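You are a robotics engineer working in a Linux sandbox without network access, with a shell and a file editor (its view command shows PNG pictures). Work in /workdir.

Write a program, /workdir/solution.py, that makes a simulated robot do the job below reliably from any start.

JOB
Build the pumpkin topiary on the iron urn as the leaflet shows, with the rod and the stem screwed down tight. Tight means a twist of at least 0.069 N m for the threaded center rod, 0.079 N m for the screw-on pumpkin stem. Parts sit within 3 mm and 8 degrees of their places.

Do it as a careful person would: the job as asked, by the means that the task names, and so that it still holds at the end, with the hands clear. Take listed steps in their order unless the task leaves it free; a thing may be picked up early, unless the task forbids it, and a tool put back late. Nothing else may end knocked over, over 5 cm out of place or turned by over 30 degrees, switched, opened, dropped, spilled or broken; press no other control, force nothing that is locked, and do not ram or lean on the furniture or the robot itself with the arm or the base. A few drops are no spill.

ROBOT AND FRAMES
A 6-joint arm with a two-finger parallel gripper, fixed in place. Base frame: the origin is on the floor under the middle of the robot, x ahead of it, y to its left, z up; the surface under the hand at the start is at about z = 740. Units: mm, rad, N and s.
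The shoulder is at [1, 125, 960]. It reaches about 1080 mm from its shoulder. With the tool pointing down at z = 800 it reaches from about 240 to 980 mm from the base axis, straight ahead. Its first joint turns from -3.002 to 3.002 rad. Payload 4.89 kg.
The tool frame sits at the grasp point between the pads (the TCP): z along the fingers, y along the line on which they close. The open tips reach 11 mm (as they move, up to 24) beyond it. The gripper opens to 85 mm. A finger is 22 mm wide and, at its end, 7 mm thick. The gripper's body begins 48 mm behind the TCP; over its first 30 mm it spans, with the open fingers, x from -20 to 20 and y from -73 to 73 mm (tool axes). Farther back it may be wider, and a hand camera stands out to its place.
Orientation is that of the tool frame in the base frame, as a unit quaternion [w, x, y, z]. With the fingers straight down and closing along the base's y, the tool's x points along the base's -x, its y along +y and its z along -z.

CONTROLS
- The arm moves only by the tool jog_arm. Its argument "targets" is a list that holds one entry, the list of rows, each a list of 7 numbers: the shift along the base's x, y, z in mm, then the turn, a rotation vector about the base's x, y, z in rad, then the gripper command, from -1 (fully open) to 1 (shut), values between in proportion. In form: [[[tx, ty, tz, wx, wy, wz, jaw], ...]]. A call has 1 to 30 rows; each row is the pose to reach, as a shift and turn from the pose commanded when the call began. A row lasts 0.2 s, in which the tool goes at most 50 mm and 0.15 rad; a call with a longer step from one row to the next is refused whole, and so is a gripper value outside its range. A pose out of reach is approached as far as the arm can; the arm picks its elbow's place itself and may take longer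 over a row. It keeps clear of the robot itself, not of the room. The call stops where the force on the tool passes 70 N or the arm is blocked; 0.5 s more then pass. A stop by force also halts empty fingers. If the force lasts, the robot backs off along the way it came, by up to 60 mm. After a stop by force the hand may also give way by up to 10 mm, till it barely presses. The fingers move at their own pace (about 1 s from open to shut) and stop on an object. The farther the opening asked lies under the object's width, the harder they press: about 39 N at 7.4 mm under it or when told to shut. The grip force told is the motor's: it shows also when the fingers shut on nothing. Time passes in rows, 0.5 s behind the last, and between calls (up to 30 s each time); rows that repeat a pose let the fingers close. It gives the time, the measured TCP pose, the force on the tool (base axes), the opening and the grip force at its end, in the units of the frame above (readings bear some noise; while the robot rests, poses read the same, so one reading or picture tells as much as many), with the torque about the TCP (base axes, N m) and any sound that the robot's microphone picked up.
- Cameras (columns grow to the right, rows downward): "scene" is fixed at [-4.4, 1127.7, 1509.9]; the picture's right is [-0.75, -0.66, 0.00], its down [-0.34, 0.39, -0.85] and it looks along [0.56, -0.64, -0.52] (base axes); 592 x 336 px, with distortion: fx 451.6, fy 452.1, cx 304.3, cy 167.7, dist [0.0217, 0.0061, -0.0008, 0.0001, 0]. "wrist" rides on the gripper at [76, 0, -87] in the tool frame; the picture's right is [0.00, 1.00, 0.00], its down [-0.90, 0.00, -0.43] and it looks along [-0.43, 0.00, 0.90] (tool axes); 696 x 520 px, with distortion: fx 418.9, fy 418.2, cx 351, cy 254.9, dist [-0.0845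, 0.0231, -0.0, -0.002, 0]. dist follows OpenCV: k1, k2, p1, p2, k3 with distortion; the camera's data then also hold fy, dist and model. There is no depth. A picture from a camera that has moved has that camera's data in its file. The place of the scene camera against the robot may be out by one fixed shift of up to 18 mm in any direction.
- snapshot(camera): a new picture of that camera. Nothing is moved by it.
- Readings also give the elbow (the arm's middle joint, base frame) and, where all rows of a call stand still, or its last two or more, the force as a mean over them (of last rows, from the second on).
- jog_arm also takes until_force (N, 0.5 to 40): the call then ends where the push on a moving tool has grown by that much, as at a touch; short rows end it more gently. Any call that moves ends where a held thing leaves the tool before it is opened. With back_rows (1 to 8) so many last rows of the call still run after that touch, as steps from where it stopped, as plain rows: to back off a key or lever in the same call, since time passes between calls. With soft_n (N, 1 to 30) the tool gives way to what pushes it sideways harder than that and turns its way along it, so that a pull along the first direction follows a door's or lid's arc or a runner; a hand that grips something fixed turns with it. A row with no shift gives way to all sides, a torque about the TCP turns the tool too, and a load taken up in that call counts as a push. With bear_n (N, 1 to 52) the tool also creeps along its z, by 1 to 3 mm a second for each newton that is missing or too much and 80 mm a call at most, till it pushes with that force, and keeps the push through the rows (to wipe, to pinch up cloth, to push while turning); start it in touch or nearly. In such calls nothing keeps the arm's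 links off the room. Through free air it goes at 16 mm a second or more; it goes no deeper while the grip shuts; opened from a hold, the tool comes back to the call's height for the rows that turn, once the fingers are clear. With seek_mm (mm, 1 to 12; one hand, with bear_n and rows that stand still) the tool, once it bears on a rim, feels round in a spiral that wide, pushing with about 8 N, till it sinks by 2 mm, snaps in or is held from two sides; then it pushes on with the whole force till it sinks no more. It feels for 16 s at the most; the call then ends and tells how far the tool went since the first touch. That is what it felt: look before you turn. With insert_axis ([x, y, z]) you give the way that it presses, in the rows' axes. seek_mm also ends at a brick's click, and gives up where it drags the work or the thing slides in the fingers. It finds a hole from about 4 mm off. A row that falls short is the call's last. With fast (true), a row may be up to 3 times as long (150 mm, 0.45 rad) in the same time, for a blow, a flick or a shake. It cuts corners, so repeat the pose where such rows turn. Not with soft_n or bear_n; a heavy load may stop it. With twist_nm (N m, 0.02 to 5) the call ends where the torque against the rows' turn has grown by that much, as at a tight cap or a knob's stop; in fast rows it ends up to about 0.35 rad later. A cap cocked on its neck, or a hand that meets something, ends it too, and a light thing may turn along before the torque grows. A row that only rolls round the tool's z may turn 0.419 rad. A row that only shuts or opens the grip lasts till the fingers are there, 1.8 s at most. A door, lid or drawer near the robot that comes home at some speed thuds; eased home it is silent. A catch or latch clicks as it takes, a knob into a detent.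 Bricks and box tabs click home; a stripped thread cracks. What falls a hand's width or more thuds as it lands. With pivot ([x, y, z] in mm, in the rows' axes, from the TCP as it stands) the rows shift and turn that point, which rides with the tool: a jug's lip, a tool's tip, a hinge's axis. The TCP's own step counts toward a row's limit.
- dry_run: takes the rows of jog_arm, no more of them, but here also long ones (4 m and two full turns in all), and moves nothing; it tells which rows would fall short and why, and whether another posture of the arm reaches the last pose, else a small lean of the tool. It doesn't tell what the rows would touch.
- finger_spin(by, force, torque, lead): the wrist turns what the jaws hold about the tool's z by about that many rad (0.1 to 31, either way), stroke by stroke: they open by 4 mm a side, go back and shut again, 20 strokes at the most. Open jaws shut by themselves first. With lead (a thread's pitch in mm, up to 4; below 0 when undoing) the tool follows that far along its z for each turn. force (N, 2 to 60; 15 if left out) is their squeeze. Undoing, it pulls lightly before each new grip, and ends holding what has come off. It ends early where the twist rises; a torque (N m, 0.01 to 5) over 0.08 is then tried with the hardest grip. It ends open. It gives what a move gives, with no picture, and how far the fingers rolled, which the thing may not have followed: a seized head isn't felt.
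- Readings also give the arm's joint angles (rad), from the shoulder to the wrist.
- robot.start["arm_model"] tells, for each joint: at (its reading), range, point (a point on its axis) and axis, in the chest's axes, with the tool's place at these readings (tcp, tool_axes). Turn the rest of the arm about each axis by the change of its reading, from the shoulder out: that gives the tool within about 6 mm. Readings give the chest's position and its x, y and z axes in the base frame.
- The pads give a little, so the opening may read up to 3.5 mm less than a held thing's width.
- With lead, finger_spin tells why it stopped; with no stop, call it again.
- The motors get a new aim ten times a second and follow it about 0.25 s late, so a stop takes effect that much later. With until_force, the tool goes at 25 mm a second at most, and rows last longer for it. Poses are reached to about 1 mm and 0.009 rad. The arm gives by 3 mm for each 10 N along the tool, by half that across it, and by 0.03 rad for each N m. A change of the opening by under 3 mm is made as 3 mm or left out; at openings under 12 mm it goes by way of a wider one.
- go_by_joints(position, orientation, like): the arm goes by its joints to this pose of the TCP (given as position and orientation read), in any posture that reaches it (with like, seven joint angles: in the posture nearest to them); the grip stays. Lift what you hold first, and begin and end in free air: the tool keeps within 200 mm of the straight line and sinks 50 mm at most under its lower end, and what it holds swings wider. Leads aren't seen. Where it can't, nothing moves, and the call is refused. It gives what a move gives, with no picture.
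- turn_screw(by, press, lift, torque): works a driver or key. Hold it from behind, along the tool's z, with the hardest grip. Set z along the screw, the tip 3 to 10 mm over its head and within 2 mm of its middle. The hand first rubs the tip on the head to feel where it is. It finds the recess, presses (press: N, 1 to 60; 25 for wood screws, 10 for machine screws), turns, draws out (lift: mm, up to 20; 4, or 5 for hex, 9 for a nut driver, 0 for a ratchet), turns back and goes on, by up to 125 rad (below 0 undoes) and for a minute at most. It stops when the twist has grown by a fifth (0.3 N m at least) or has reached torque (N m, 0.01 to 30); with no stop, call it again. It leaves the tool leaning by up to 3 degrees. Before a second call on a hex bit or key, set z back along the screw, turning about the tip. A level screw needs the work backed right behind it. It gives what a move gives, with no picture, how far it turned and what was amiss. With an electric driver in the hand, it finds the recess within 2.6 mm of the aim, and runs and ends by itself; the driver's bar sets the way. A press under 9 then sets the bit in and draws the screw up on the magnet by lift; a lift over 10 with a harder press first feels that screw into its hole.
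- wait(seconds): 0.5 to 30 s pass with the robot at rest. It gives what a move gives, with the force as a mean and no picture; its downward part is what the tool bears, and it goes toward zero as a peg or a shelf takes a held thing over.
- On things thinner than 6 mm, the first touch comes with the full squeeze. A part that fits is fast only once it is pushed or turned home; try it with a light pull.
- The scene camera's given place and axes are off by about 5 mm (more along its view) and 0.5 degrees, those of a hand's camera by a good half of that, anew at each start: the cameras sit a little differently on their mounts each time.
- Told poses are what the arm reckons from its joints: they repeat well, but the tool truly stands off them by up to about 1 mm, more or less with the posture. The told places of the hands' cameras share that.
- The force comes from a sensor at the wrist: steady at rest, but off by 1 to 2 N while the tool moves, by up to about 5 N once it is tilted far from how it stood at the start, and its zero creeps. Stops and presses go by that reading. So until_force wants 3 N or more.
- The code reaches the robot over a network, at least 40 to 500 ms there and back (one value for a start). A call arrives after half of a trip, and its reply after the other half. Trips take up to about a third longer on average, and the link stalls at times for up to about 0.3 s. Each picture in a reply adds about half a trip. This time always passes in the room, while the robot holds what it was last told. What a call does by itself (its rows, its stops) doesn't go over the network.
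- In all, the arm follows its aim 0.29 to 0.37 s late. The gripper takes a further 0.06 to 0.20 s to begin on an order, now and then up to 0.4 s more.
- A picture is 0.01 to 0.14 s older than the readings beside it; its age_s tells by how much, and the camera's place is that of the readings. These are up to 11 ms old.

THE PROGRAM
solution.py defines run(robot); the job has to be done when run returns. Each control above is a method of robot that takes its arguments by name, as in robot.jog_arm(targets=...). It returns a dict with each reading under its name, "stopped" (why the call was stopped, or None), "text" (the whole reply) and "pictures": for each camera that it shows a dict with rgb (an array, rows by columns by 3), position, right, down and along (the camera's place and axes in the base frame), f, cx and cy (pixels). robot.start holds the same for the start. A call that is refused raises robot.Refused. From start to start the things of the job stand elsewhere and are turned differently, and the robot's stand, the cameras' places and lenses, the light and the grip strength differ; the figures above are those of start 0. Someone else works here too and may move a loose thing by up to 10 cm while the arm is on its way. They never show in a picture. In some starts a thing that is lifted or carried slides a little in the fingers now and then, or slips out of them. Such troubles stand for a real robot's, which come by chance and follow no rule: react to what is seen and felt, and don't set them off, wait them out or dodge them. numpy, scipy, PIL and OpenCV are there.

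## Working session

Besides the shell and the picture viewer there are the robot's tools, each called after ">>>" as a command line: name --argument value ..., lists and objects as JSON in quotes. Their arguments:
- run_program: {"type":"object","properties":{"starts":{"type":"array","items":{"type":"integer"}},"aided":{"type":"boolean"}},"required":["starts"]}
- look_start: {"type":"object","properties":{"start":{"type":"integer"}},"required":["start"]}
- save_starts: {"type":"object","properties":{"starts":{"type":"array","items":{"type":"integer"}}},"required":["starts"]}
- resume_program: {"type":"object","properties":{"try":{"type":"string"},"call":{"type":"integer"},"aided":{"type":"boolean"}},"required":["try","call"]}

Start 0 reads:
t: 0.0
position: [369.4, 294.8, 1046.5]
orientation: [0.0, 0.0, 1.0, 0.0]
contact_force: [0.0, 0.0, 0.0]
ft_torque: [0.0, 0.0, 0.0]
opening: 85.1
finger_force: 0.1
joint angles: [0.442, -0.18, 0.0, 1.981, 1.801, 1.571, 0.442]
elbow: [-11.0, -25.9, 1377.9]
chest position: [-0.1, -0.1, 960.0]
chest axes: [[1.0, 0.0, 0.0], [0.0, 1.0, 0.0], [0.0, 0.0, 1.0]]
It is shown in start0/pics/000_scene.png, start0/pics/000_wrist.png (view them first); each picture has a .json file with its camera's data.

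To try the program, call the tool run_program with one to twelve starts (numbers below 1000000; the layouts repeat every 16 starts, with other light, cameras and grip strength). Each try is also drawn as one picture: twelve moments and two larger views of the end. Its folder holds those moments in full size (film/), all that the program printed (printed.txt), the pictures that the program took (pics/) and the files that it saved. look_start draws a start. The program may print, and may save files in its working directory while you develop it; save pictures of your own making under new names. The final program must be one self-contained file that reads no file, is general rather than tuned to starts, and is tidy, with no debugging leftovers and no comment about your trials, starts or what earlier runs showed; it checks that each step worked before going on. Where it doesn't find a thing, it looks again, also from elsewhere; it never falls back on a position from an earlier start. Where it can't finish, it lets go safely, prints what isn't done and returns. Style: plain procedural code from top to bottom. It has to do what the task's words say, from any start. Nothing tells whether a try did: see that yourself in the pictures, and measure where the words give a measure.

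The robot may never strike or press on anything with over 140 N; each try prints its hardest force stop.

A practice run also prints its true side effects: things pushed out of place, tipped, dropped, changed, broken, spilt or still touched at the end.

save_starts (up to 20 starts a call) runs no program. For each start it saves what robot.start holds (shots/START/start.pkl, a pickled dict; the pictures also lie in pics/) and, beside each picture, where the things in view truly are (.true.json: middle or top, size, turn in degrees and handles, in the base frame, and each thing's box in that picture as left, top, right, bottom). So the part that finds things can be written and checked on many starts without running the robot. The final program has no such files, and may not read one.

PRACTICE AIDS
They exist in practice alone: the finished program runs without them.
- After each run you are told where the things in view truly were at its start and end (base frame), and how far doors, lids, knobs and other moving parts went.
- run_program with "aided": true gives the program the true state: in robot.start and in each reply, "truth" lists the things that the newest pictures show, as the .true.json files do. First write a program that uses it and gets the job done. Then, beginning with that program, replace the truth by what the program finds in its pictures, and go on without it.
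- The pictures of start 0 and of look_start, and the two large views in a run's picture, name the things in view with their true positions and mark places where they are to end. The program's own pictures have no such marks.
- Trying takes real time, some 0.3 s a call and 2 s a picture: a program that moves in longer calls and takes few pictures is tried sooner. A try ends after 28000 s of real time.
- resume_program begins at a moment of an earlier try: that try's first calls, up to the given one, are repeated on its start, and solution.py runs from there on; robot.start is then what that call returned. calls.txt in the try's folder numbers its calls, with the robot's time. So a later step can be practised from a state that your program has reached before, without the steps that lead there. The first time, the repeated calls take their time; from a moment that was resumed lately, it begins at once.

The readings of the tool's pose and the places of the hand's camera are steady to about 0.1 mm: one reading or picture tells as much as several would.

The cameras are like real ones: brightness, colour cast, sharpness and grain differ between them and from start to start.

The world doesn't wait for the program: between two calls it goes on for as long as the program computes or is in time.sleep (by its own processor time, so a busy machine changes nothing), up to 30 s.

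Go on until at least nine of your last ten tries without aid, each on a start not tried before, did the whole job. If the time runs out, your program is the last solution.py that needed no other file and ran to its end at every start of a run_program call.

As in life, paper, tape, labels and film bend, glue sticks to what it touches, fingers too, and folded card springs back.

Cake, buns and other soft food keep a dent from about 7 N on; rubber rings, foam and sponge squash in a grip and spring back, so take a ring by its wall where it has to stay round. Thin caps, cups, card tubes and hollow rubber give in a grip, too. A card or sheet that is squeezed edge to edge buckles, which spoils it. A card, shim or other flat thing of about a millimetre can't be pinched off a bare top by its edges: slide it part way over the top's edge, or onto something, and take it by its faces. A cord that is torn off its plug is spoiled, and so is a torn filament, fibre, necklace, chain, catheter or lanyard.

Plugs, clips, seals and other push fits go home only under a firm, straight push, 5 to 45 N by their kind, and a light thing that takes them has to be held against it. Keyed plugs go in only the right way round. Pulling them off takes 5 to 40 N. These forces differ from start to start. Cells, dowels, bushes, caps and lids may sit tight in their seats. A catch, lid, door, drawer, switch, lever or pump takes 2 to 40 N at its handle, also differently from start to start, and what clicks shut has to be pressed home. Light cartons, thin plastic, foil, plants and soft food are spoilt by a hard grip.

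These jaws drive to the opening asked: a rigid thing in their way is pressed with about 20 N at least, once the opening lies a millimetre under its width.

```bash
cd /workdir; ls -laR . | head -50; cat start0/pics/*.json; nproc; free -g; python3 -c "import cv2, scipy, numpy; print(cv2.__version__, scipy.__version__, numpy.__version__)"
```

```text
.:
total 16
drwxr-xr-x  4 agent agent 4096 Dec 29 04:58 .
drwxr-xr-x 22 root  root  4096 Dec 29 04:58 ..
drwxr-xr-x  2 agent agent 4096 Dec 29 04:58 pics
drwxr-xr-x  3 agent agent 4096 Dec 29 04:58 start0

./pics:
total 8
drwxr-xr-x 2 agent agent 4096 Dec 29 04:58 .
drwxr-xr-x 4 agent agent 4096 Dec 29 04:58 ..

./start0:
total 12
drwxr-xr-x 3 agent agent 4096 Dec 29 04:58 .
drwxr-xr-x 4 agent agent 4096 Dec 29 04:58 ..
drwxr-xr-x 2 agent agent 4096 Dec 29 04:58 pics

./start0/pics:
total 708
drwxr-xr-x 2 agent agent   4096 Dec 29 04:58 .
drwxr-xr-x 3 agent agent   4096 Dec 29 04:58 ..
-rw-r--r-- 1 agent agent    274 Jan  1  1970 000_scene.json
-rw-r--r-- 1 agent agent 276593 Jan  1  1970 000_scene.png
-rw-r--r-- 1 agent agent    267 Jan  1  1970 000_wrist.json
-rw-r--r-- 1 agent agent 427047 Jan  1  1970 000_wrist.png
{"position": [-4.4, 1127.7, 1509.9], "right": [-0.752, -0.6591, 0.0], "down": [-0.3442, 0.3927, -0.8528], "along": [0.5621, -0.6413, -0.5222], "f": 451.6, "cx": 304.3, "cy": 167.7, "fy": 452.1, "dist": [0.0217, 0.0061, -0.0008, 0.0001, 0], "model": "radial", "age_s": 0.046}{"position": [294.0, 293.8, 1132.9], "right": [-0.0004, 1.0, 0.0005], "down": [0.9033, 0.0002, 0.429], "along": [0.429, 0.0007, -0.9033], "f": 418.9, "cx": 351.0, "cy": 254.9, "fy": 418.2, "dist": [-0.0845, 0.0231, -0.0, -0.002, 0], "model": "radial", "age_s": 0.045}2
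               total        used        free      shared  buff/cache   available
Mem:               3           0           3           0           0           3
Swap:              0           0           0
4.12.0 1.16.1 2.3.5
```

View /workdir/start0/pics/000_scene.png

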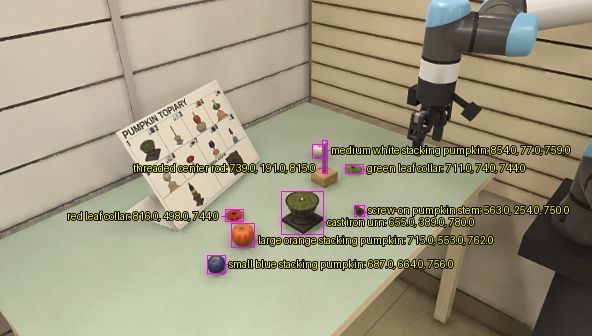

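View /workdir/start0/pics/000_wrist.png

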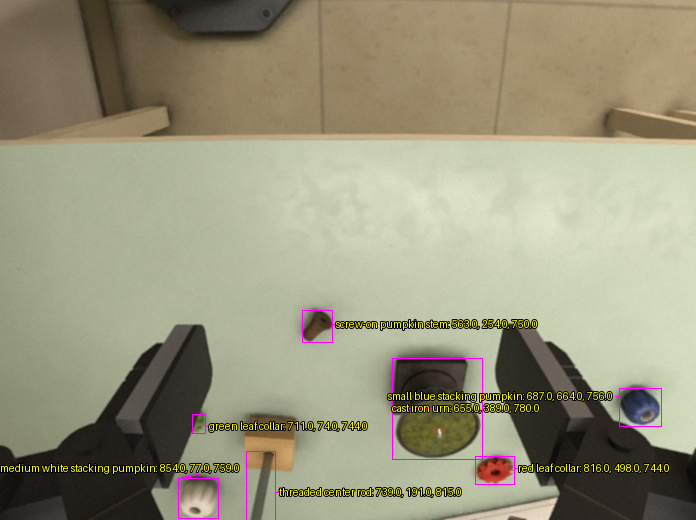

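>>> save_starts --starts '[0,1,2,3,4,5,6,7,8,9,10,11,12,13,14,15]'

```text
shots/0: start.pkl, pics/000_scene.true.json, pics/000_wrist.true.json
shots/1: start.pkl, pics/000_scene.true.json, pics/000_wrist.true.json
shots/2: start.pkl, pics/000_scene.true.json, pics/000_wrist.true.json
shots/3: start.pkl, pics/000_scene.true.json, pics/000_wrist.true.json
shots/4: start.pkl, pics/000_scene.true.json, pics/000_wrist.true.json
shots/5: start.pkl, pics/000_scene.true.json, pics/000_wrist.true.json
shots/6: start.pkl, pics/000_scene.true.json, pics/000_wrist.true.json
shots/7: start.pkl, pics/000_scene.true.json, pics/000_wrist.true.json
shots/8: start.pkl, pics/000_scene.true.json, pics/000_wrist.true.json
shots/9: start.pkl, pics/000_scene.true.json, pics/000_wrist.true.json
shots/10: start.pkl, pics/000_scene.true.json, pics/000_wrist.true.json
shots/11: start.pkl, pics/000_scene.true.json, pics/000_wrist.true.json
shots/12: start.pkl, pics/000_scene.true.json, pics/000_wrist.true.json
shots/13: start.pkl, pics/000_scene.true.json, pics/000_wrist.true.json
shots/14: start.pkl, pics/000_scene.true.json, pics/000_wrist.true.json
shots/15: start.pkl, pics/000_scene.true.json, pics/000_wrist.true.json
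```

```bash
cd /workdir; ls shots/0 shots/0/pics; cat shots/0/pics/000_scene.true.json; echo; python3 -c "
import pickle
d=pickle.load(open('shots/0/start.pkl','rb'))
for k,v in d.items():
    if k=='pictures':
        for c,p in v.items(): print(c,{a:(b if a!='rgb' else b.shape) for a,b in p.items()})
    else: print(k,':',v)
"
```

```text
shots/0:
pics
start.pkl

shots/0/pics:
000_scene.json
000_scene.png
000_scene.true.json
000_wrist.json
000_wrist.png
000_wrist.true.json
{"time_s": 0.0, "things": [{"name": "cast iron urn", "centre": [655.0, 389.0, 780.0], "size": [92.0, 92.0, 80.0], "yaw": 179.0, "tilt": 0, "foot_top_z": [740.0, 820.0], "box": [281, 191, 323, 234]}, {"name": "large orange stacking pumpkin", "centre": [715.0, 553.0, 762.0], "size": [58.0, 58.0, 44.0], "yaw": -163.0, "tilt": 0, "foot_top_z": [740.0, 784.0], "box": [231, 223, 254, 247]}, {"name": "green leaf collar", "centre": [711.0, 74.0, 744.0], "size": [58.0, 58.0, 9.0], "yaw": -53.0, "tilt": 0, "foot_top_z": [740.0, 749.0], "box": [345, 164, 363, 173]}, {"name": "medium white stacking pumpkin", "centre": [854.0, 77.0, 759.0], "size": [50.0, 50.0, 38.0], "yaw": 33.0, "tilt": 0, "foot_top_z": [740.0, 778.0], "box": [312, 144, 327, 158]}, {"name": "red leaf collar", "centre": [816.0, 498.0, 744.0], "size": [52.0, 52.0, 9.0], "yaw": -83.0, "tilt": 0, "foot_top_z": [740.0, 749.0], "box": [225, 209, 243, 221]}, {"name": "small blue stacking pumpkin", "centre": [687.0, 664.0, 756.0], "size": [42.0, 42.0, 32.0], "yaw": -15.0, "tilt": 0, "foot_top_z": [740.0, 772.0], "box": [207, 255, 225, 273]}, {"name": "threaded center rod", "centre": [739.0, 191.0, 815.0], "size": [12.0, 12.0, 141.0], "yaw": -96.0, "tilt": 0, "foot_top_z": [745.0, 886.0], "box": [322, 140, 327, 173]}, {"name": "screw-on pumpkin stem",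 "centre": [563.0, 254.0, 750.0], "size": [25.0, 25.0, 32.0], "yaw": -100.0, "tilt": 98, "foot_top_z": [733.0, 767.0], "box": [354, 205, 364, 216]}]}
stopped : None
text : t: 0.0
position: [369.4, 294.8, 1046.5]
orientation: [0.0, 0.0, 1.0, 0.0]
contact_force: [0.0, 0.0, 0.0]
ft_torque: [0.0, 0.0, 0.0]
opening: 85.1
finger_force: 0.1
joint angles: [0.442, -0.18, 0.0, 1.981, 1.801, 1.571, 0.442]
elbow: [-11.0, -25.9, 1377.9]
chest position: [-0.1, -0.1, 960.0]
chest axes: [[1.0, 0.0, 0.0], [0.0, 1.0, 0.0], [0.0, 0.0, 1.0]]
t : 0.0
position : [369.4, 294.8, 1046.5]
orientation : [0.0, 0.0, 1.0, 0.0]
contact_force : [0.0, 0.0, 0.0]
ft_torque : [0.0, 0.0, 0.0]
opening : 85.1
finger_force : 0.1
joint angles : [0.442, -0.18, 0.0, 1.981, 1.801, 1.571, 0.442]
elbow : [-11.0, -25.9, 1377.9]
chest position : [-0.1, -0.1, 960.0]
chest axes : [[1.0, 0.0, 0.0], [0.0, 1.0, 0.0], [0.0, 0.0, 1.0]]
scene {'position': array([  -4.4, 1127.7, 1509.9]), 'right': array([-0.752 , -0.6591,  0.    ]), 'down': array([-0.3442,  0.3927, -0.8528]), 'along': array([ 0.5621, -0.6413, -0.5222]), 'f': 451.6, 'cx': 304.3, 'cy': 167.7, 'fy': 452.1, 'dist': array([ 0.0217,  0.0061, -0.0008,  0.0001,  0.    ]), 'model': 'radial', 'age_s': 0.046, 'rgb': (336, 592, 3)}
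wrist {'position': array([ 294. ,  293.8, 1132.9]), 'right': array([-4.e-04,  1.e+00,  5.e-04]), 'down': array([9.033e-01, 2.000e-04, 4.290e-01]), 'along': array([ 4.290e-01,  7.000e-04, -9.033e-01]), 'f': 418.9, 'cx': 351.0, 'cy': 254.9, 'fy': 418.2, 'dist': array([-0.0845,  0.0231, -0.    , -0.002 ,  0.    ]), 'model': 'radial', 'age_s': 0.045, 'rgb': (520, 696, 3)}
arm_model : {'at': [0.44192, -0.17925, 0.0, 1.9813, 1.80205, 1.57045, 0.44174], 'range': [[-2.96706, 2.96706], [-1.65806, 1.95477], [0.0, 0.0], [0.03491, 2.86234], [-1.15192, 4.76475], [-2.96706, 2.96706], [-3.05433, 3.05433]], 'point': [[60.0, 0.0, 0.0], [1.0, 124.7, 0.0], [1.0, 124.7, 0.0], [-11.5, -26.1, 418.2], [333.4, 137.1, 328.3], [279.1, 251.9, 328.3], [369.5, 294.7, 228.3]], 'axis': [[0.0, 0.0, 1.0], [-0.4277, 0.9039, 0.0], [0.0, 0.0, 0.0], [-0.4277, 0.9039, 0.0], [0.4277, -0.9039, 0.0], [-0.9039, -0.4277, 0.0001], [-0.0002, 0.0003, -1.0]], 'slides': [False, False, False, False, False, False, False], 'tcp': [369.4, 294.8, 86.3], 'tool_axes': [[-1.0, -0.0002, 0.0002], [-0.0002, 1.0, 0.0003], [-0.0002, 0.0003, -1.0]]}
```

```bash
cd /workdir; mkdir -p v; python3 -c "
import pickle,cv2,numpy as np
ims=[];ws=[]
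for s in range(16):
    d=pickle.load(open(f'shots/{s}/start.pkl','rb'))
    a=d['pictures']['scene']['rgb'][:,:,::-1].copy();b=d['pictures']['wrist']['rgb'][:,:,::-1].copy()
    print(s,a.shape,b.shape,d['position'],d['orientation'],d['pictures']['scene']['position'],d['pictures']['scene']['f'],d['pictures']['wrist']['f'])
    cv2.putText(a,str(s),(5,25),0,1,(0,0,255),2);cv2.putText(b,str(s),(5,25),0,1,(0,0,255),2)
    ims.append(cv2.resize(a,(592,336)));ws.append(cv2.resize(b,(464,346)))
for h in range(2):
    cv2.imwrite(f'v/sc{h}.png',np.vstack([np.hstack(ims[h*8+i*2:h*8+i*2+2]) for i in range(4)]))
cv2.imwrite('v/wr.png',np.vstack([np.hstack(ws[i*4:i*4+4]) for i in range(4)]))
"
```

```text
0 (336, 592, 3) (520, 696, 3) [369.4, 294.8, 1046.5] [0.0, 0.0, 1.0, 0.0] [  -4.4 1127.7 1509.9] 451.6 418.9
1 (336, 592, 3) (520, 696, 3) [175.8, 588.6, 1020.8] [0.0, 0.001, 1.0, 0.001] [ 405.4 1115.4 1539.9] 451.6 418.9
2 (336, 592, 3) (520, 696, 3) [292.2, -406.1, 1088.2] [0.0, 0.0, 1.0, 0.0] [ 948.1  307.7 1421. ] 396.8 418.9
3 (336, 592, 3) (520, 696, 3) [619.5, 155.8, 1029.8] [0.0, 0.001, 1.0, -0.001] [  73.2 1276.9 1622. ] 451.6 418.9
4 (336, 592, 3) (520, 696, 3) [460.5, -188.9, 1026.8] [0.0, -0.001, 1.0, -0.001] [ 143.1 1165.1 1558.2] 451.6 418.9
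5 (336, 592, 3) (520, 696, 3) [393.0, 267.6, 1068.8] [0.0, 0.0, 1.0, 0.0] [ 348.7  904.4 1871.6] 451.6 418.9
6 (336, 592, 3) (520, 696, 3) [554.1, 85.9, 1059.2] [0.0, 0.0, 1.0, 0.0] [ 476.3  666.1 1585.4] 376.6 418.9
7 (336, 592, 3) (520, 696, 3) [533.1, 172.4, 1040.6] [0.0, 0.0, 1.0, 0.0] [ 161.1 1230.5 1575.9] 451.6 418.9
8 (336, 592, 3) (520, 696, 3) [543.8, 294.9, 1050.5] [0.001, -0.001, 1.0, 0.0] [ 203.2  835.4 1620.5] 451.6 418.9
9 (336, 592, 3) (520, 696, 3) [428.4, 236.8, 1038.7] [0.0, 0.0, 1.0, 0.0] [ 301.6 1361.  1596. ] 451.6 418.9
10 (336, 592, 3) (520, 696, 3) [560.0, -20.7, 1032.0] [0.0, 0.0, 1.0, 0.0] [ 313.4  786.  1620.5] 451.3 418.9
11 (336, 592, 3) (520, 696, 3) [634.0, -122.3, 1073.0] [0.0, 0.0, 1.0, 0.0] [ 555.7  933.1 1445.3] 347.5 418.9
12 (336, 592, 3) (520, 696, 3) [267.9, -542.5, 1043.6] [0.0, 0.0, 1.0, 0.0] [1115.4 -452.8 1399.1] 412.5 418.9
13 (336, 592, 3) (520, 696, 3) [476.8, 419.6, 1082.5] [0.0, 0.0, 1.0, 0.0] [ 235.6  918.  1441.2] 451.6 418.9
14 (336, 592, 3) (520, 696, 3) [444.2, 374.4, 1106.1] [0.0, 0.0, 1.0, 0.0] [ 253.9  992.6 1421.4] 449.5 418.9
15 (336, 592, 3) (520, 696, 3) [534.6, 327.7, 1084.3] [0.001, 0.0, 1.0, 0.0] [ 248.6 1258.1 1642.8] 451.6 418.9
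```

View /workdir/v/sc0.png

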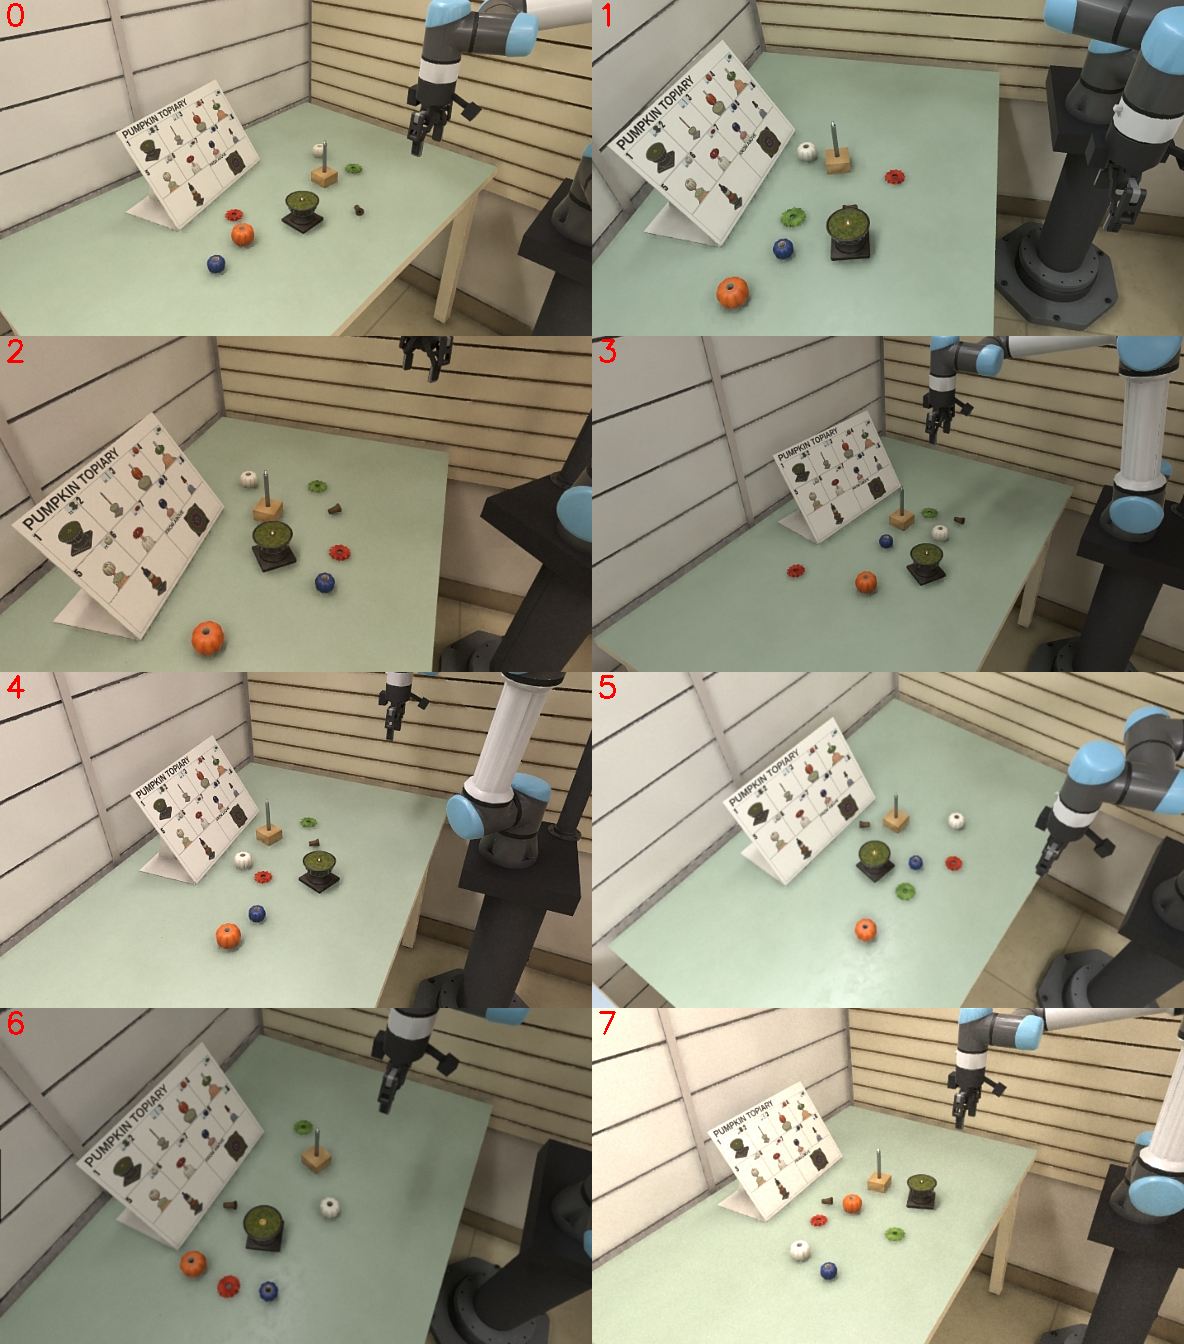

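View /workdir/v/sc1.png

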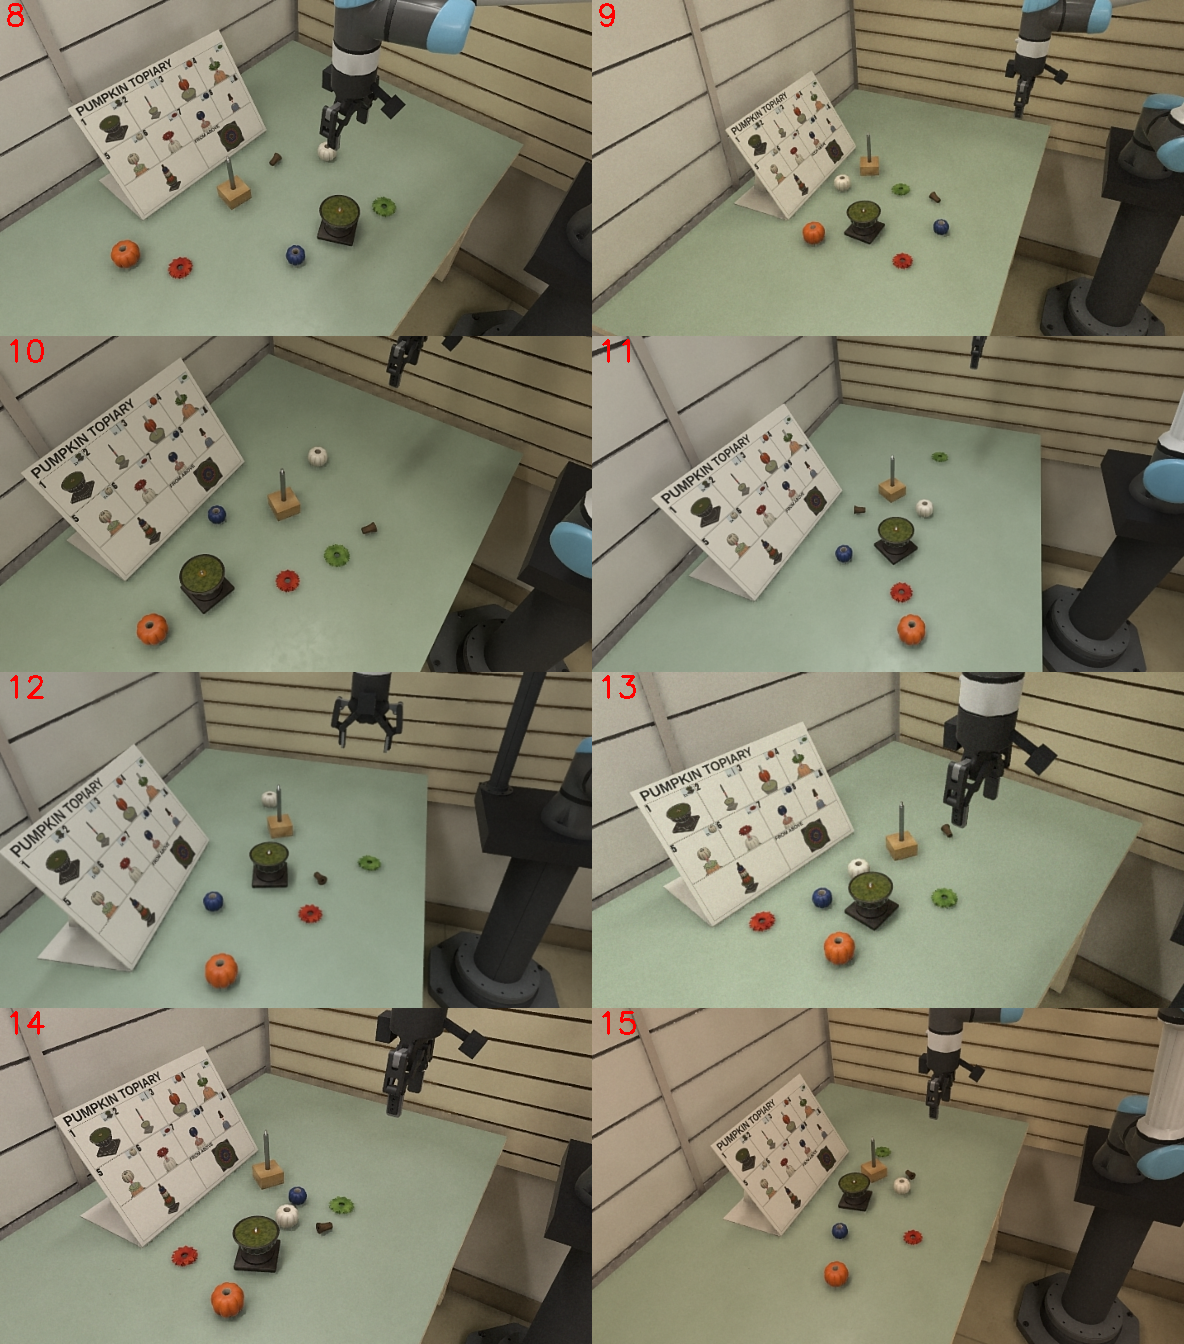

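View /workdir/v/wr.png

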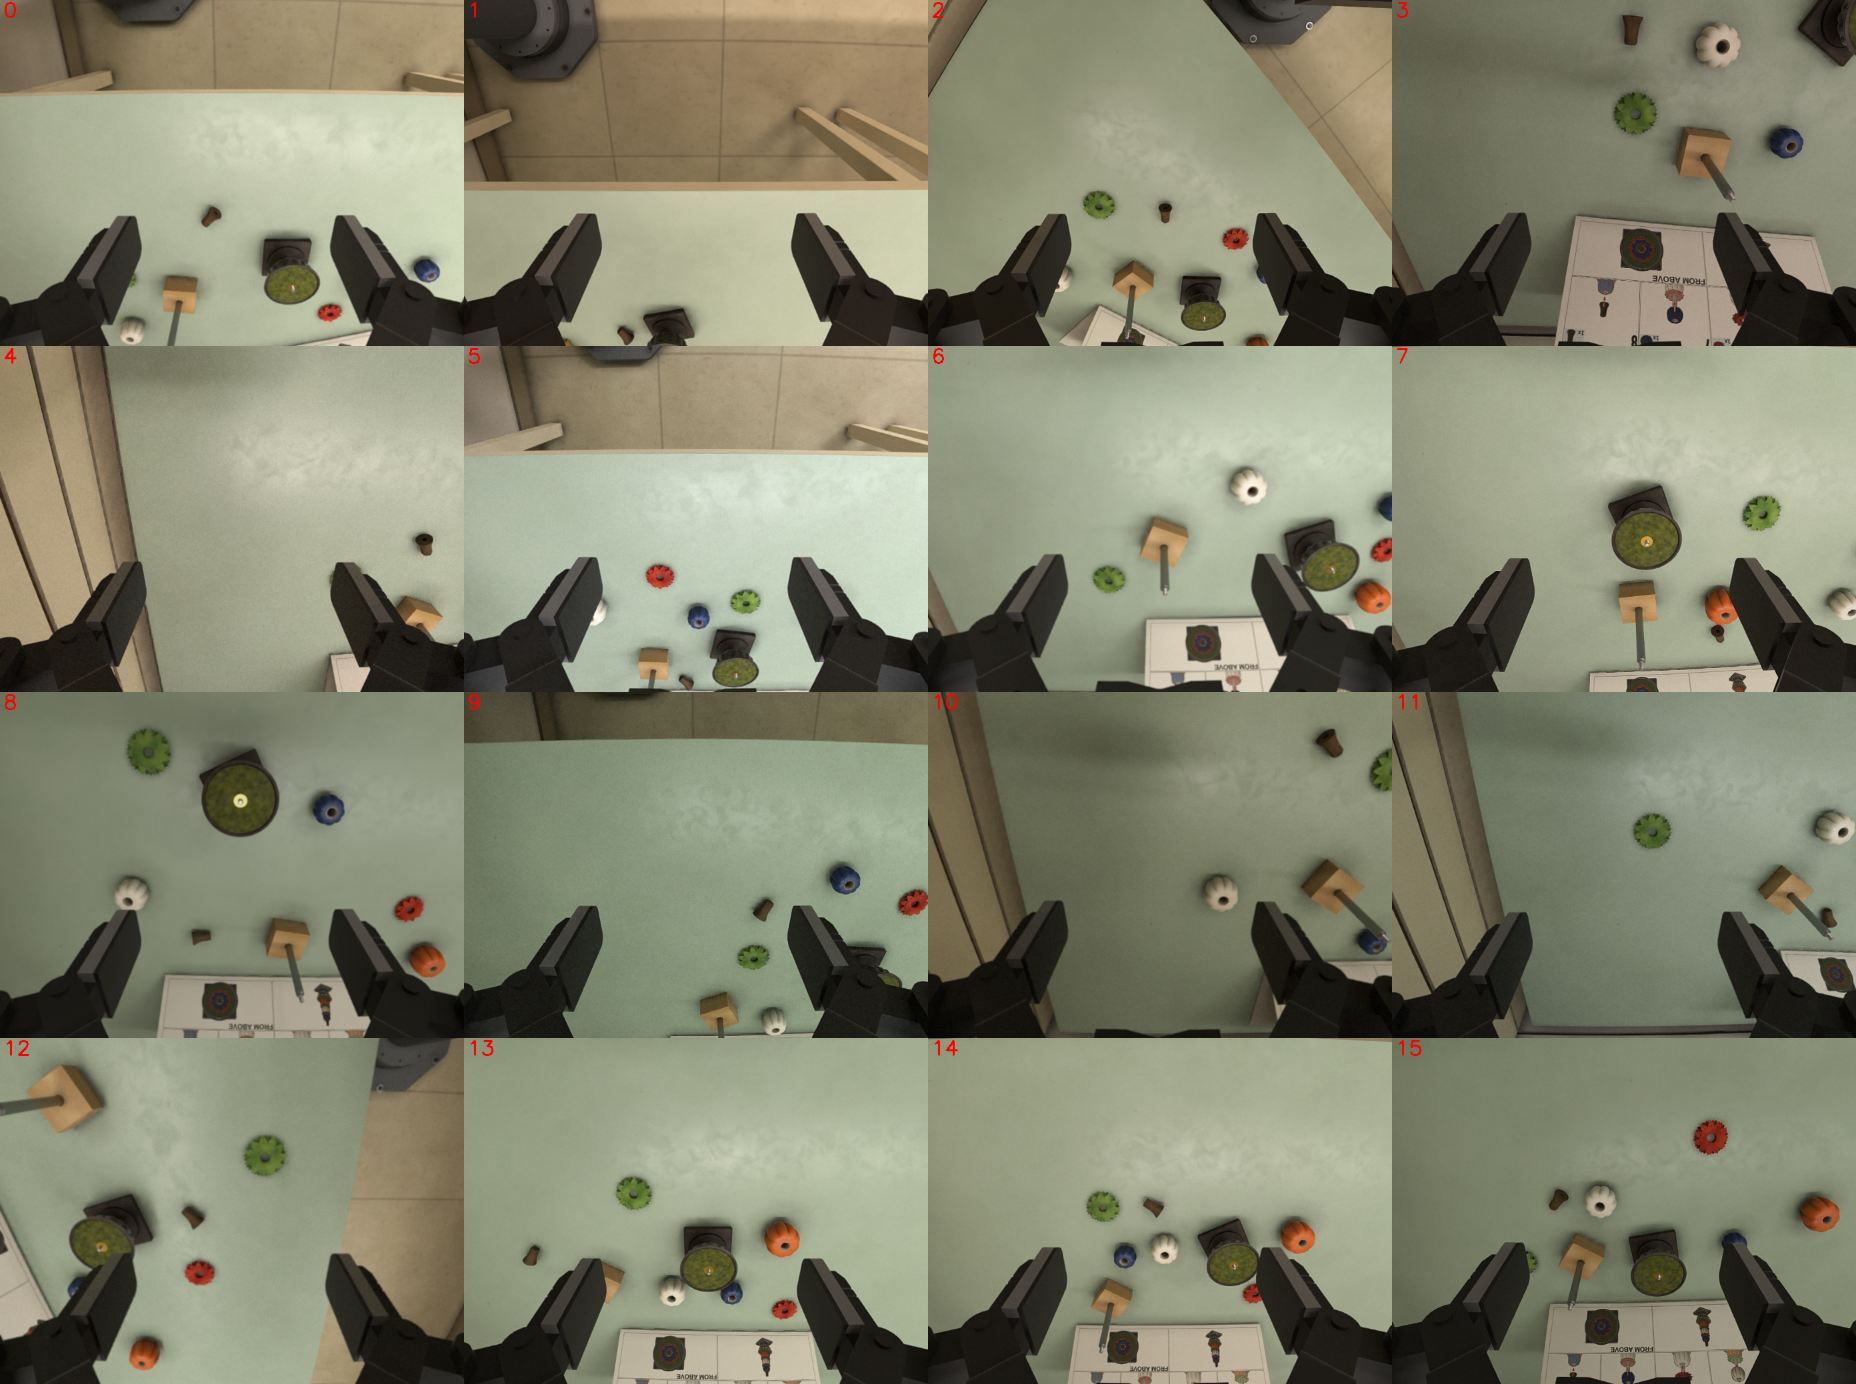

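```bash
cd /workdir; python3 -c "
import json,pickle
for s in range(16):
    T={}
    for c in ('scene','wrist'):
        for t in json.load(open(f'shots/{s}/pics/000_{c}.true.json'))['things']: T[t['name']]=t
    d=pickle.load(open(f'shots/{s}/start.pkl','rb'))
    print(s,d['position'])
    for n in sorted(T):
        t=T[n];print('   ',n[:22].ljust(22),*[int(x) for x in t['centre']],'|',*[int(x) for x in t['size']],'|',int(t['yaw']),t['tilt'],[int(x) for x in t['foot_top_z']])
"
```

```text
0 [369.4, 294.8, 1046.5]
    cast iron urn          655 389 780 | 92 92 80 | 179 0 [740, 820]
    green leaf collar      711 74 744 | 58 58 9 | -53 0 [740, 749]
    large orange stacking  715 553 762 | 58 58 44 | -163 0 [740, 784]
    medium white stacking  854 77 759 | 50 50 38 | 33 0 [740, 778]
    red leaf collar        816 498 744 | 52 52 9 | -83 0 [740, 749]
    screw-on pumpkin stem  563 254 750 | 25 25 32 | -100 98 [733, 767]
    small blue stacking pu 687 664 756 | 42 42 32 | -15 0 [740, 772]
    threaded center rod    739 191 815 | 12 12 141 | -96 0 [745, 886]
1 [175.8, 588.6, 1020.8]
    cast iron urn          624 531 780 | 92 92 80 | 105 0 [740, 820]
    green leaf collar      774 480 744 | 58 58 9 | 58 0 [740, 749]
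    large orange stacking  817 699 762 | 58 58 44 | -25 0 [740, 784]
    medium white stacking  809 269 759 | 50 50 38 | -163 0 [740, 778]
    red leaf collar        565 308 744 | 52 52 9 | -50 0 [740, 749]
    screw-on pumpkin stem  648 437 750 | 25 25 32 | -147 98 [736, 765]
    small blue stacking pu 759 578 756 | 42 42 32 | -75 0 [740, 772]
    threaded center rod    720 287 815 | 12 12 141 | -71 0 [745, 886]
2 [292.2, -406.1, 1088.2]
    cast iron urn          719 -323 780 | 92 92 80 | 177 0 [740, 820]
    green leaf collar      494 -523 744 | 58 58 9 | 52 0 [740, 749]
    large orange stacking  922 -162 762 | 58 58 44 | 139 0 [740, 784]
    medium white stacking  668 -624 759 | 50 50 38 | 42 0 [740, 778]
    red leaf collar        575 -260 744 | 52 52 9 | -127 0 [740, 749]
    screw-on pumpkin stem  509 -400 750 | 25 25 32 | 0 98 [736, 765]
    small blue stacking pu 658 -185 756 | 42 42 32 | -99 0 [740, 772]
    threaded center rod    673 -466 815 | 12 12 141 | -136 0 [745, 886]
3 [619.5, 155.8, 1029.8]
    cast iron urn          511 432 780 | 92 92 80 | -122 0 [740, 820]
    green leaf collar      637 172 744 | 58 58 9 | 16 0 [740, 749]
    large orange stacking  622 570 762 | 58 58 44 | -142 0 [740, 784]
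    medium white stacking  548 270 759 | 50 50 38 | -80 0 [740, 778]
    red leaf collar        833 620 744 | 52 52 9 | 35 0 [740, 749]
    rod holder             689 266 757 | 60 60 35 | -97 0 [740, 775]
    screw-on pumpkin stem  531 165 750 | 25 25 32 | -61 98 [733, 767]
    small blue stacking pu 673 387 756 | 42 42 32 | -108 0 [740, 772]
    threaded center rod    689 266 815 | 12 12 141 | -97 0 [745, 886]
    topiary leaflet        925 275 873 | 420 193 265 | -97 0 [740, 1005]
4 [460.5, -188.9, 1026.8]
    cast iron urn          524 262 780 | 92 92 80 | -111 0 [740, 820]
    green leaf collar      674 -2 744 | 58 58 9 | 133 0 [740, 749]
    large orange stacking  633 563 762 | 58 58 44 | 40 0 [740, 784]
    medium white stacking  757 286 759 | 50 50 38 | -68 0 [740, 778]
    red leaf collar        675 316 744 | 52 52 9 | 108 0 [740, 749]
    screw-on pumpkin stem  605 111 750 | 25 25 32 | 89 98 [733, 767]
    small blue stacking pu 611 464 756 | 42 42 32 | -52 0 [740, 772]
    threaded center rod    752 132 815 | 12 12 141 | -110 0 [745, 886]
5 [393.0, 267.6, 1068.8]
    cast iron urn          823 343 780 | 92 92 80 | 171 0 [740, 820]
    green leaf collar      701 362 744 | 58 58 9 | -170 0 [740, 749]
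    large orange stacking  714 529 762 | 58 58 44 | -99 0 [740, 784]
    medium white stacking  711 65 759 | 50 50 38 | -41 0 [740, 778]
    red leaf collar        638 199 744 | 52 52 9 | -96 0 [740, 749]
    screw-on pumpkin stem  942 240 750 | 25 25 32 | -77 98 [733, 767]
    small blue stacking pu 728 270 756 | 42 42 32 | -98 0 [740, 772]
    threaded center rod    868 174 815 | 12 12 141 | -91 0 [745, 886]
6 [554.1, 85.9, 1059.2]
    cast iron urn          731 350 780 | 92 92 80 | -70 0 [740, 820]
    green leaf collar      802 -8 744 | 58 58 9 | 21 0 [740, 749]
    large orange stacking  838 493 762 | 58 58 44 | -175 0 [740, 784]
    medium white stacking  617 219 759 | 50 50 38 | 131 0 [740, 778]
    red leaf collar        743 499 744 | 52 52 9 | -34 0 [740, 749]
    rod holder             713 92 757 | 60 60 35 | -111 0 [740, 775]
    screw-on pumpkin stem  853 320 750 | 25 25 32 | 21 98 [736, 765]
    small blue stacking pu 653 472 756 | 42 42 32 | 163 0 [740, 772]
    threaded center rod    713 92 815 | 12 12 141 | -111 0 [745, 886]
7 [533.1, 172.4, 1040.6]
    cast iron urn          647 196 780 | 92 92 80 | -159 0 [740, 820]
    green leaf collar      640 379 744 | 58 58 9 | 10 0 [740, 749]
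    large orange stacking  811 337 762 | 58 58 44 | -76 0 [740, 784]
    medium white stacking  819 573 759 | 50 50 38 | -123 0 [740, 778]
    red leaf collar        866 433 744 | 52 52 9 | -138 0 [740, 749]
    rod holder             803 190 757 | 60 60 35 | -83 0 [740, 775]
    screw-on pumpkin stem  897 349 750 | 25 25 32 | 22 98 [736, 765]
    small blue stacking pu 710 596 756 | 42 42 32 | 115 0 [740, 772]
    threaded center rod    803 190 815 | 12 12 141 | -83 0 [745, 886]
8 [543.8, 294.9, 1050.5]
    cast iron urn          541 303 780 | 92 92 80 | -65 0 [740, 820]
    green leaf collar      491 181 744 | 58 58 9 | 110 0 [740, 749]
    large orange stacking  857 665 762 | 58 58 44 | 163 0 [740, 784]
    medium white stacking  706 130 759 | 50 50 38 | -18 0 [740, 778]
    red leaf collar        748 607 744 | 52 52 9 | 128 0 [740, 749]
    rod holder             800 388 757 | 60 60 35 | -101 0 [740, 775]
    screw-on pumpkin stem  800 238 750 | 25 25 32 | 94 98 [736, 765]
    small blue stacking pu 566 428 756 | 42 42 32 | 65 0 [740, 772]
    threaded center rod    800 388 815 | 12 12 141 | -101 0 [745, 886]
9 [428.4, 236.8, 1038.7]
    cast iron urn          755 549 780 | 92 92 80 | 85 0 [740, 820]
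    green leaf collar      734 342 744 | 58 58 9 | -99 0 [740, 749]
    large orange stacking  866 630 762 | 58 58 44 | 122 0 [740, 784]
    medium white stacking  906 399 759 | 50 50 38 | -149 0 [740, 778]
    red leaf collar        615 614 744 | 52 52 9 | -62 0 [740, 749]
    screw-on pumpkin stem  618 348 750 | 25 25 32 | -154 98 [734, 767]
    small blue stacking pu 561 469 756 | 42 42 32 | 22 0 [740, 772]
    threaded center rod    869 283 815 | 12 12 141 | -65 0 [745, 886]
10 [560.0, -20.7, 1032.0]
    cast iron urn          717 517 780 | 92 92 80 | -103 0 [740, 820]
    green leaf collar      524 296 744 | 58 58 9 | -51 0 [740, 749]
    large orange stacking  744 649 762 | 58 58 44 | 81 0 [740, 784]
    medium white stacking  713 71 759 | 50 50 38 | -20 0 [740, 778]
    red leaf collar        582 409 744 | 52 52 9 | 109 0 [740, 749]
    rod holder             701 247 757 | 60 60 35 | -122 0 [740, 775]
    screw-on pumpkin stem  495 197 750 | 25 25 32 | 108 98 [733, 767]
    small blue stacking pu 818 359 756 | 42 42 32 | 42 0 [740, 772]
    threaded center rod    701 247 815 | 12 12 141 | -122 0 [745, 886]
11 [634.0, -122.3, 1073.0]
    cast iron urn          728 362 780 | 92 92 80 | -124 0 [740, 820]
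    green leaf collar      701 -80 744 | 58 58 9 | -138 0 [740, 749]
    large orange stacking  627 582 762 | 58 58 44 | -127 0 [740, 784]
    medium white stacking  688 209 759 | 50 50 38 | 29 0 [740, 778]
    red leaf collar        676 490 744 | 52 52 9 | 6 0 [740, 749]
    screw-on pumpkin stem  868 264 750 | 25 25 32 | 146 98 [733, 767]
    small blue stacking pu 845 432 756 | 42 42 32 | -120 0 [740, 772]
    threaded center rod    803 156 815 | 12 12 141 | -123 0 [745, 886]
12 [267.9, -542.5, 1043.6]
    cast iron urn          404 -724 780 | 92 92 80 | -73 0 [740, 820]
    green leaf collar      294 -498 744 | 58 58 9 | 95 0 [740, 749]
    large orange stacking  697 -721 762 | 58 58 44 | 175 0 [740, 784]
    medium white stacking  86 -828 759 | 50 50 38 | -103 0 [740, 778]
    red leaf collar        502 -601 744 | 52 52 9 | -44 0 [740, 749]
    rod holder             214 -758 757 | 60 60 35 | -151 0 [740, 775]
    screw-on pumpkin stem  387 -606 750 | 25 25 32 | 165 98 [734, 767]
    small blue stacking pu 531 -813 756 | 42 42 32 | 150 0 [740, 772]
    threaded center rod    214 -758 815 | 12 12 141 | -151 0 [745, 886]
13 [476.8, 419.6, 1082.5]
    cast iron urn          680 434 780 | 92 92 80 | 90 0 [740, 820]
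    green leaf collar      576 311 744 | 58 58 9 | -55 0 [740, 749]
    large orange stacking  653 560 762 | 58 58 44 | -147 0 [740, 784]
    medium white stacking  774 367 759 | 50 50 38 | -109 0 [740, 778]
    red leaf collar        839 597 744 | 52 52 9 | -9 0 [740, 749]
    screw-on pumpkin stem  697 108 750 | 25 25 32 | 85 98 [733, 767]
    small blue stacking pu 779 481 756 | 42 42 32 | 149 0 [740, 772]
    threaded center rod    752 234 815 | 12 12 141 | -121 0 [745, 886]
14 [444.2, 374.4, 1106.1]
    cast iron urn          660 498 780 | 92 92 80 | 26 0 [740, 820]
    green leaf collar      583 271 744 | 58 58 9 | 88 0 [740, 749]
    large orange stacking  634 627 762 | 58 58 44 | -145 0 [740, 784]
    medium white stacking  663 381 759 | 50 50 38 | 46 0 [740, 778]
    red leaf collar        787 576 744 | 52 52 9 | 80 0 [740, 749]
    screw-on pumpkin stem  579 360 750 | 25 25 32 | -124 98 [736, 765]
    small blue stacking pu 681 306 756 | 42 42 32 | -172 0 [740, 772]
    threaded center rod    786 274 815 | 12 12 141 | -123 0 [745, 886]
15 [534.6, 327.7, 1084.3]
    cast iron urn          760 383 780 | 92 92 80 | 101 0 [740, 820]
    green leaf collar      786 131 744 | 58 58 9 | 143 0 [740, 749]
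    large orange stacking  670 661 762 | 58 58 44 | 110 0 [740, 784]
    medium white stacking  650 288 759 | 50 50 38 | -19 0 [740, 778]
    red leaf collar        548 459 744 | 52 52 9 | 128 0 [740, 749]
    rod holder             761 250 757 | 60 60 35 | -121 0 [740, 775]
    screw-on pumpkin stem  653 214 750 | 25 25 32 | -93 98 [734, 767]
    small blue stacking pu 735 524 756 | 42 42 32 | 100 0 [740, 772]
    threaded center rod    761 250 815 | 12 12 141 | -121 0 [745, 886]
```

```bash
cd /workdir; cat > lib0.py <<'EOF'
import numpy as np, cv2, pickle, json
from scipy.spatial.transform import Rotation as Rot
def R_of(r):
    w,x,y,z=r['orientation']; return Rot.from_quat([x,y,z,w]).as_matrix()
class A: pass
S=A()
def init(robot):
    S.robot=robot; S.r=robot.start; S.p=np.array(S.r['position'],float); S.R=R_of(S.r); S.jaw=-1.0
def move(p,R=None,jaw=None,step=45,hold=1,**kw):
    R=S.R if R is None else R
    jaw=S.jaw if jaw is None else jaw
    p=np.array(p,float)
    while True:
        d=p-S.p; w=Rot.from_matrix(R@S.R.T).as_rotvec()
        n=max(1,int(np.ceil(max(np.linalg.norm(d)/step,np.linalg.norm(w)/0.14))))
        m=min(n,28)
        rows=[[*(d*(i+1)/n),*(w*(i+1)/n),jaw] for i in range(m)]
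        rows+= [rows[-1]]*hold
        S.r=S.robot.jog_arm(targets=[[[float(x) for x in r] for r in rows]],**kw)
        S.p=S.p+d*m/n; S.R=Rot.from_rotvec(w*m/n).as_matrix()@S.R; S.jaw=jaw
        if S.r['stopped']:
            print('stopped',S.r['stopped']); S.p=np.array(S.r['position']); S.R=R_of(S.r); break
        if m==n: break
    return S.r
def down(yaw,tilt=0.0):
    # tool z down; camera side (tool x) points along -[cos yaw, sin yaw]; tilt>0 leans z toward +heading
    R0=np.array([[-1,0,0],[0,1,0],[0,0,-1.]])
    return Rot.from_euler('z',yaw).as_matrix()@Rot.from_euler('y',-tilt).as_matrix()@R0
def look(target,dist,R):
    cam=np.array([76,0,-87.]); al=np.array([-0.43,0,0.903])
    return np.array(target)-R@(cam+al*dist)
EOF
cat > solution.py <<'EOF'
exec(open('/workdir/lib0.py').read())
EOF
cp lib0.py solution.py; cat >> solution.py <<'EOF'
def run(robot):
    init(robot)
    T={t['name']:t for t in robot.start['truth']} if isinstance(robot.start['truth'],list) else robot.start['truth']
    print(robot.start['truth'])
    r=move(S.p+[0,0,20])
    print(r['text']); print(r.keys(), r.get('pictures',{}).keys())
    # leaflet
    yaw=np.radians(-7)
    R=down(yaw,0.45)
    for dy in (0,):
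        for dz,dist in ((40,420),(-10,380)):
            move(look([915,275+dy,873+dz],dist,R),R); r=robot.snapshot(camera='wrist')
    for dy in (-120,0,120):
        for dz in (90,0):
            move(look([915+dz*0.6+dy*0.12,275+dy,873+dz],260,R),R); r=robot.snapshot(camera='wrist')
    print(r['text']); print(r.keys())
    move([600,280,1050],down(0))
    for c,d in (([511,432,820],190),([637,172,745],170),([622,570,784],170),([548,270,778],170),([673,387,772],170),([833,620,745],170),([531,165,750],170),([689,266,886],160)):
        R=down(0)
        p=look(c,d,R)
        move([S.p[0],S.p[1],960]); move([p[0],p[1],960],R); move(p,R)
        robot.snapshot(camera='wrist')
        print(S.r['position'],S.r['joint angles'])
    move(S.p+[0,0,100])
EOF
```

```text
(no output)
```

>>> run_program --starts '[3]' --aided true

```text
start 3: the program ran to its end; ended at 67 s after 51 calls; force stops 0; side effects: none; picture: runs/002_start3/film.png
truly, at the start (base frame, mm): cast iron urn middle [511.0, 432.0, 780.0], turned -122.0 degrees; large orange stacking pumpkin middle [622.0, 570.0, 762.0], turned -142.0 degrees; green leaf collar middle [637.0, 172.0, 744.0], turned 16.0 degrees; medium white stacking pumpkin middle [548.0, 270.0, 759.0], turned -80.0 degrees; red leaf collar middle [833.0, 620.0, 744.0], turned 35.0 degrees; small blue stacking pumpkin middle [673.0, 387.0, 756.0], turned -108.0 degrees; threaded center rod middle [689.0, 266.0, 815.0], turned -97.0 degrees; screw-on pumpkin stem middle [531.0, 165.0, 750.0], turned -61.0 degrees; rod holder middle [689.0, 266.0, 757.0], turned -97.0 degrees; topiary leaflet middle [925.0, 275.0, 873.0], turned -97.0 degrees
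truly, at the end (base frame, mm): cast iron urn middle [511.0, 432.0, 780.0], turned -122.0 degrees; large orange stacking pumpkin middle [622.0, 570.0, 762.0], turned -142.0 degrees; green leaf collar middle [637.0, 172.0, 744.0], turned 16.0 degrees; medium white stacking pumpkin middle [548.0, 270.0, 759.0], turned -80.0 degrees; red leaf collar middle [833.0, 620.0, 744.0], turned 35.0 degrees; small blue stacking pumpkin middle [673.0, 387.0, 756.0], turned -108.0 degrees; threaded center rod middle [689.0, 266.0, 815.0], turned -97.0 degrees; screw-on pumpkin stem middle [531.0, 165.0, 750.0], turned -61.0 degrees; rod holder middle [689.0, 266.0, 757.0], turned -97.0 degrees; topiary leaflet middle [925.0, 275.0, 873.0], turned -97.0 degrees
{'name': 'green leaf collar', 'centre': [637.0, 172.0, 744.0], 'size': [58.0, 58.0, 9.0], 'yaw': 16.0, 'tilt': 0, 'foot_top_z': [740.0, 749.0]}, {'name': 'medium white stacking pumpkin', 'centre': [548.0, 270.0, 759.0], 'size': [50.0, 50.0, 38.0], 'yaw': -80.0, 'tilt': 0, 'foot_top_z': [740.0, 778.0]}, {'name': 'red leaf collar', 'centre': [833.0, 620.0, 744.0], 'size': [52.0, 52.0, 9.0], 'yaw': 35.0, 'tilt': 0, 'foot_top_z': [740.0, 749.0]}, {'name': 'small blue stacking pumpkin', 'centre': [673.0, 387.0, 756.0], 'size': [42.0, 42.0, 32.0], 'yaw': -108.0, 'tilt': 0, 'foot_top_z': [740.0, 772.0]}, {'name': 'threaded center rod', 'centre': [689.0, 266.0, 815.0], 'size': [12.0, 12.0, 141.0], 'yaw': -97.0, 'tilt': 0, 'foot_top_z': [745.0, 886.0]}, {'name': 'screw-on pumpkin stem', 'centre': [531.0, 165.0, 750.0], 'size': [25.0, 25.0, 32.0], 'yaw': -61.0, 'tilt': 98, 'foot_top_z': [733.0, 767.0]}, {'name': 'rod holder', 'centre': [689.0, 266.0, 757.0], 'size': [60.0, 60.0, 35.0], 'yaw': -97.0, 'tilt': 0, 'foot_top_z': [740.0, 775.0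]}, {'name': 'topiary leaflet', 'centre': [925.0, 275.0, 873.0], 'size': [420.0, 193.0, 265.0], 'yaw': -97.0, 'tilt': 0, 'foot_top_z': [740.0, 1005.0]}]
t: 1.1
position: [619.3, 155.8, 1049.6]
orientation: [0.0, 0.001, 1.0, -0.001]
contact_force: [0.6, 0.0, -0.3]
ft_torque: [0.01, 0.07, -0.01]
opening: 85.1
finger_force: 0.1
joint angles: [0.04, 0.195, 0.0, 1.595, 1.789, 1.573, 0.04]
elbow: [142.0, 10.0, 1377.1]
joints allow a turn about the tool's z of: [2.967, -2.967]
chest position: [-0.1, 0.1, 960.0]
chest axes: [[1.0, 0.0, 0.0], [0.0, 1.0, 0.0], [0.0, 0.0, 1.0]]
dict_keys(['stopped', 'text', 't', 'position', 'orientation', 'contact_force', 'ft_torque', 'opening', 'finger_force', 'joint angles', 'elbow', "joints allow a turn about the tool's z of", 'chest position', 'chest axes', 'truth', 'pictures']) dict_keys([])
taken
dict_keys(['stopped', 'text', 'taken', 'truth', 'pictures'])
[505.3, 432.0, 904.6] [0.553, 0.412, 0.0, 1.702, 2.112, 1.571, 0.55]
[639.7, 171.7, 811.8] [0.065, 0.518, 0.0, 1.831, 2.349, 1.573, 0.061]
[624.8, 570.0, 850.8] [0.623, 0.873, 0.0, 1.066, 1.937, 1.571, 0.618]
[550.3, 269.8, 844.4] [0.262, 0.38, 0.0, 1.943, 2.323, 1.573, 0.258]
[675.2, 387.0, 838.7] [0.377, 0.712, 0.0, 1.396, 2.108, 1.571, 0.372]
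[774.8, 531.8, 811.6] [0.489, 1.189, 0.0, 0.546, 1.735, 1.571, 0.485]
[472.9, 77.2, 816.1] [-0.141, 0.171, 0.0, 2.358, 2.532, 1.569, -0.145]
[635.5, 178.0, 943.6] [0.075, 0.328, 0.0, 1.712, 2.042, 1.569, 0.072]
```

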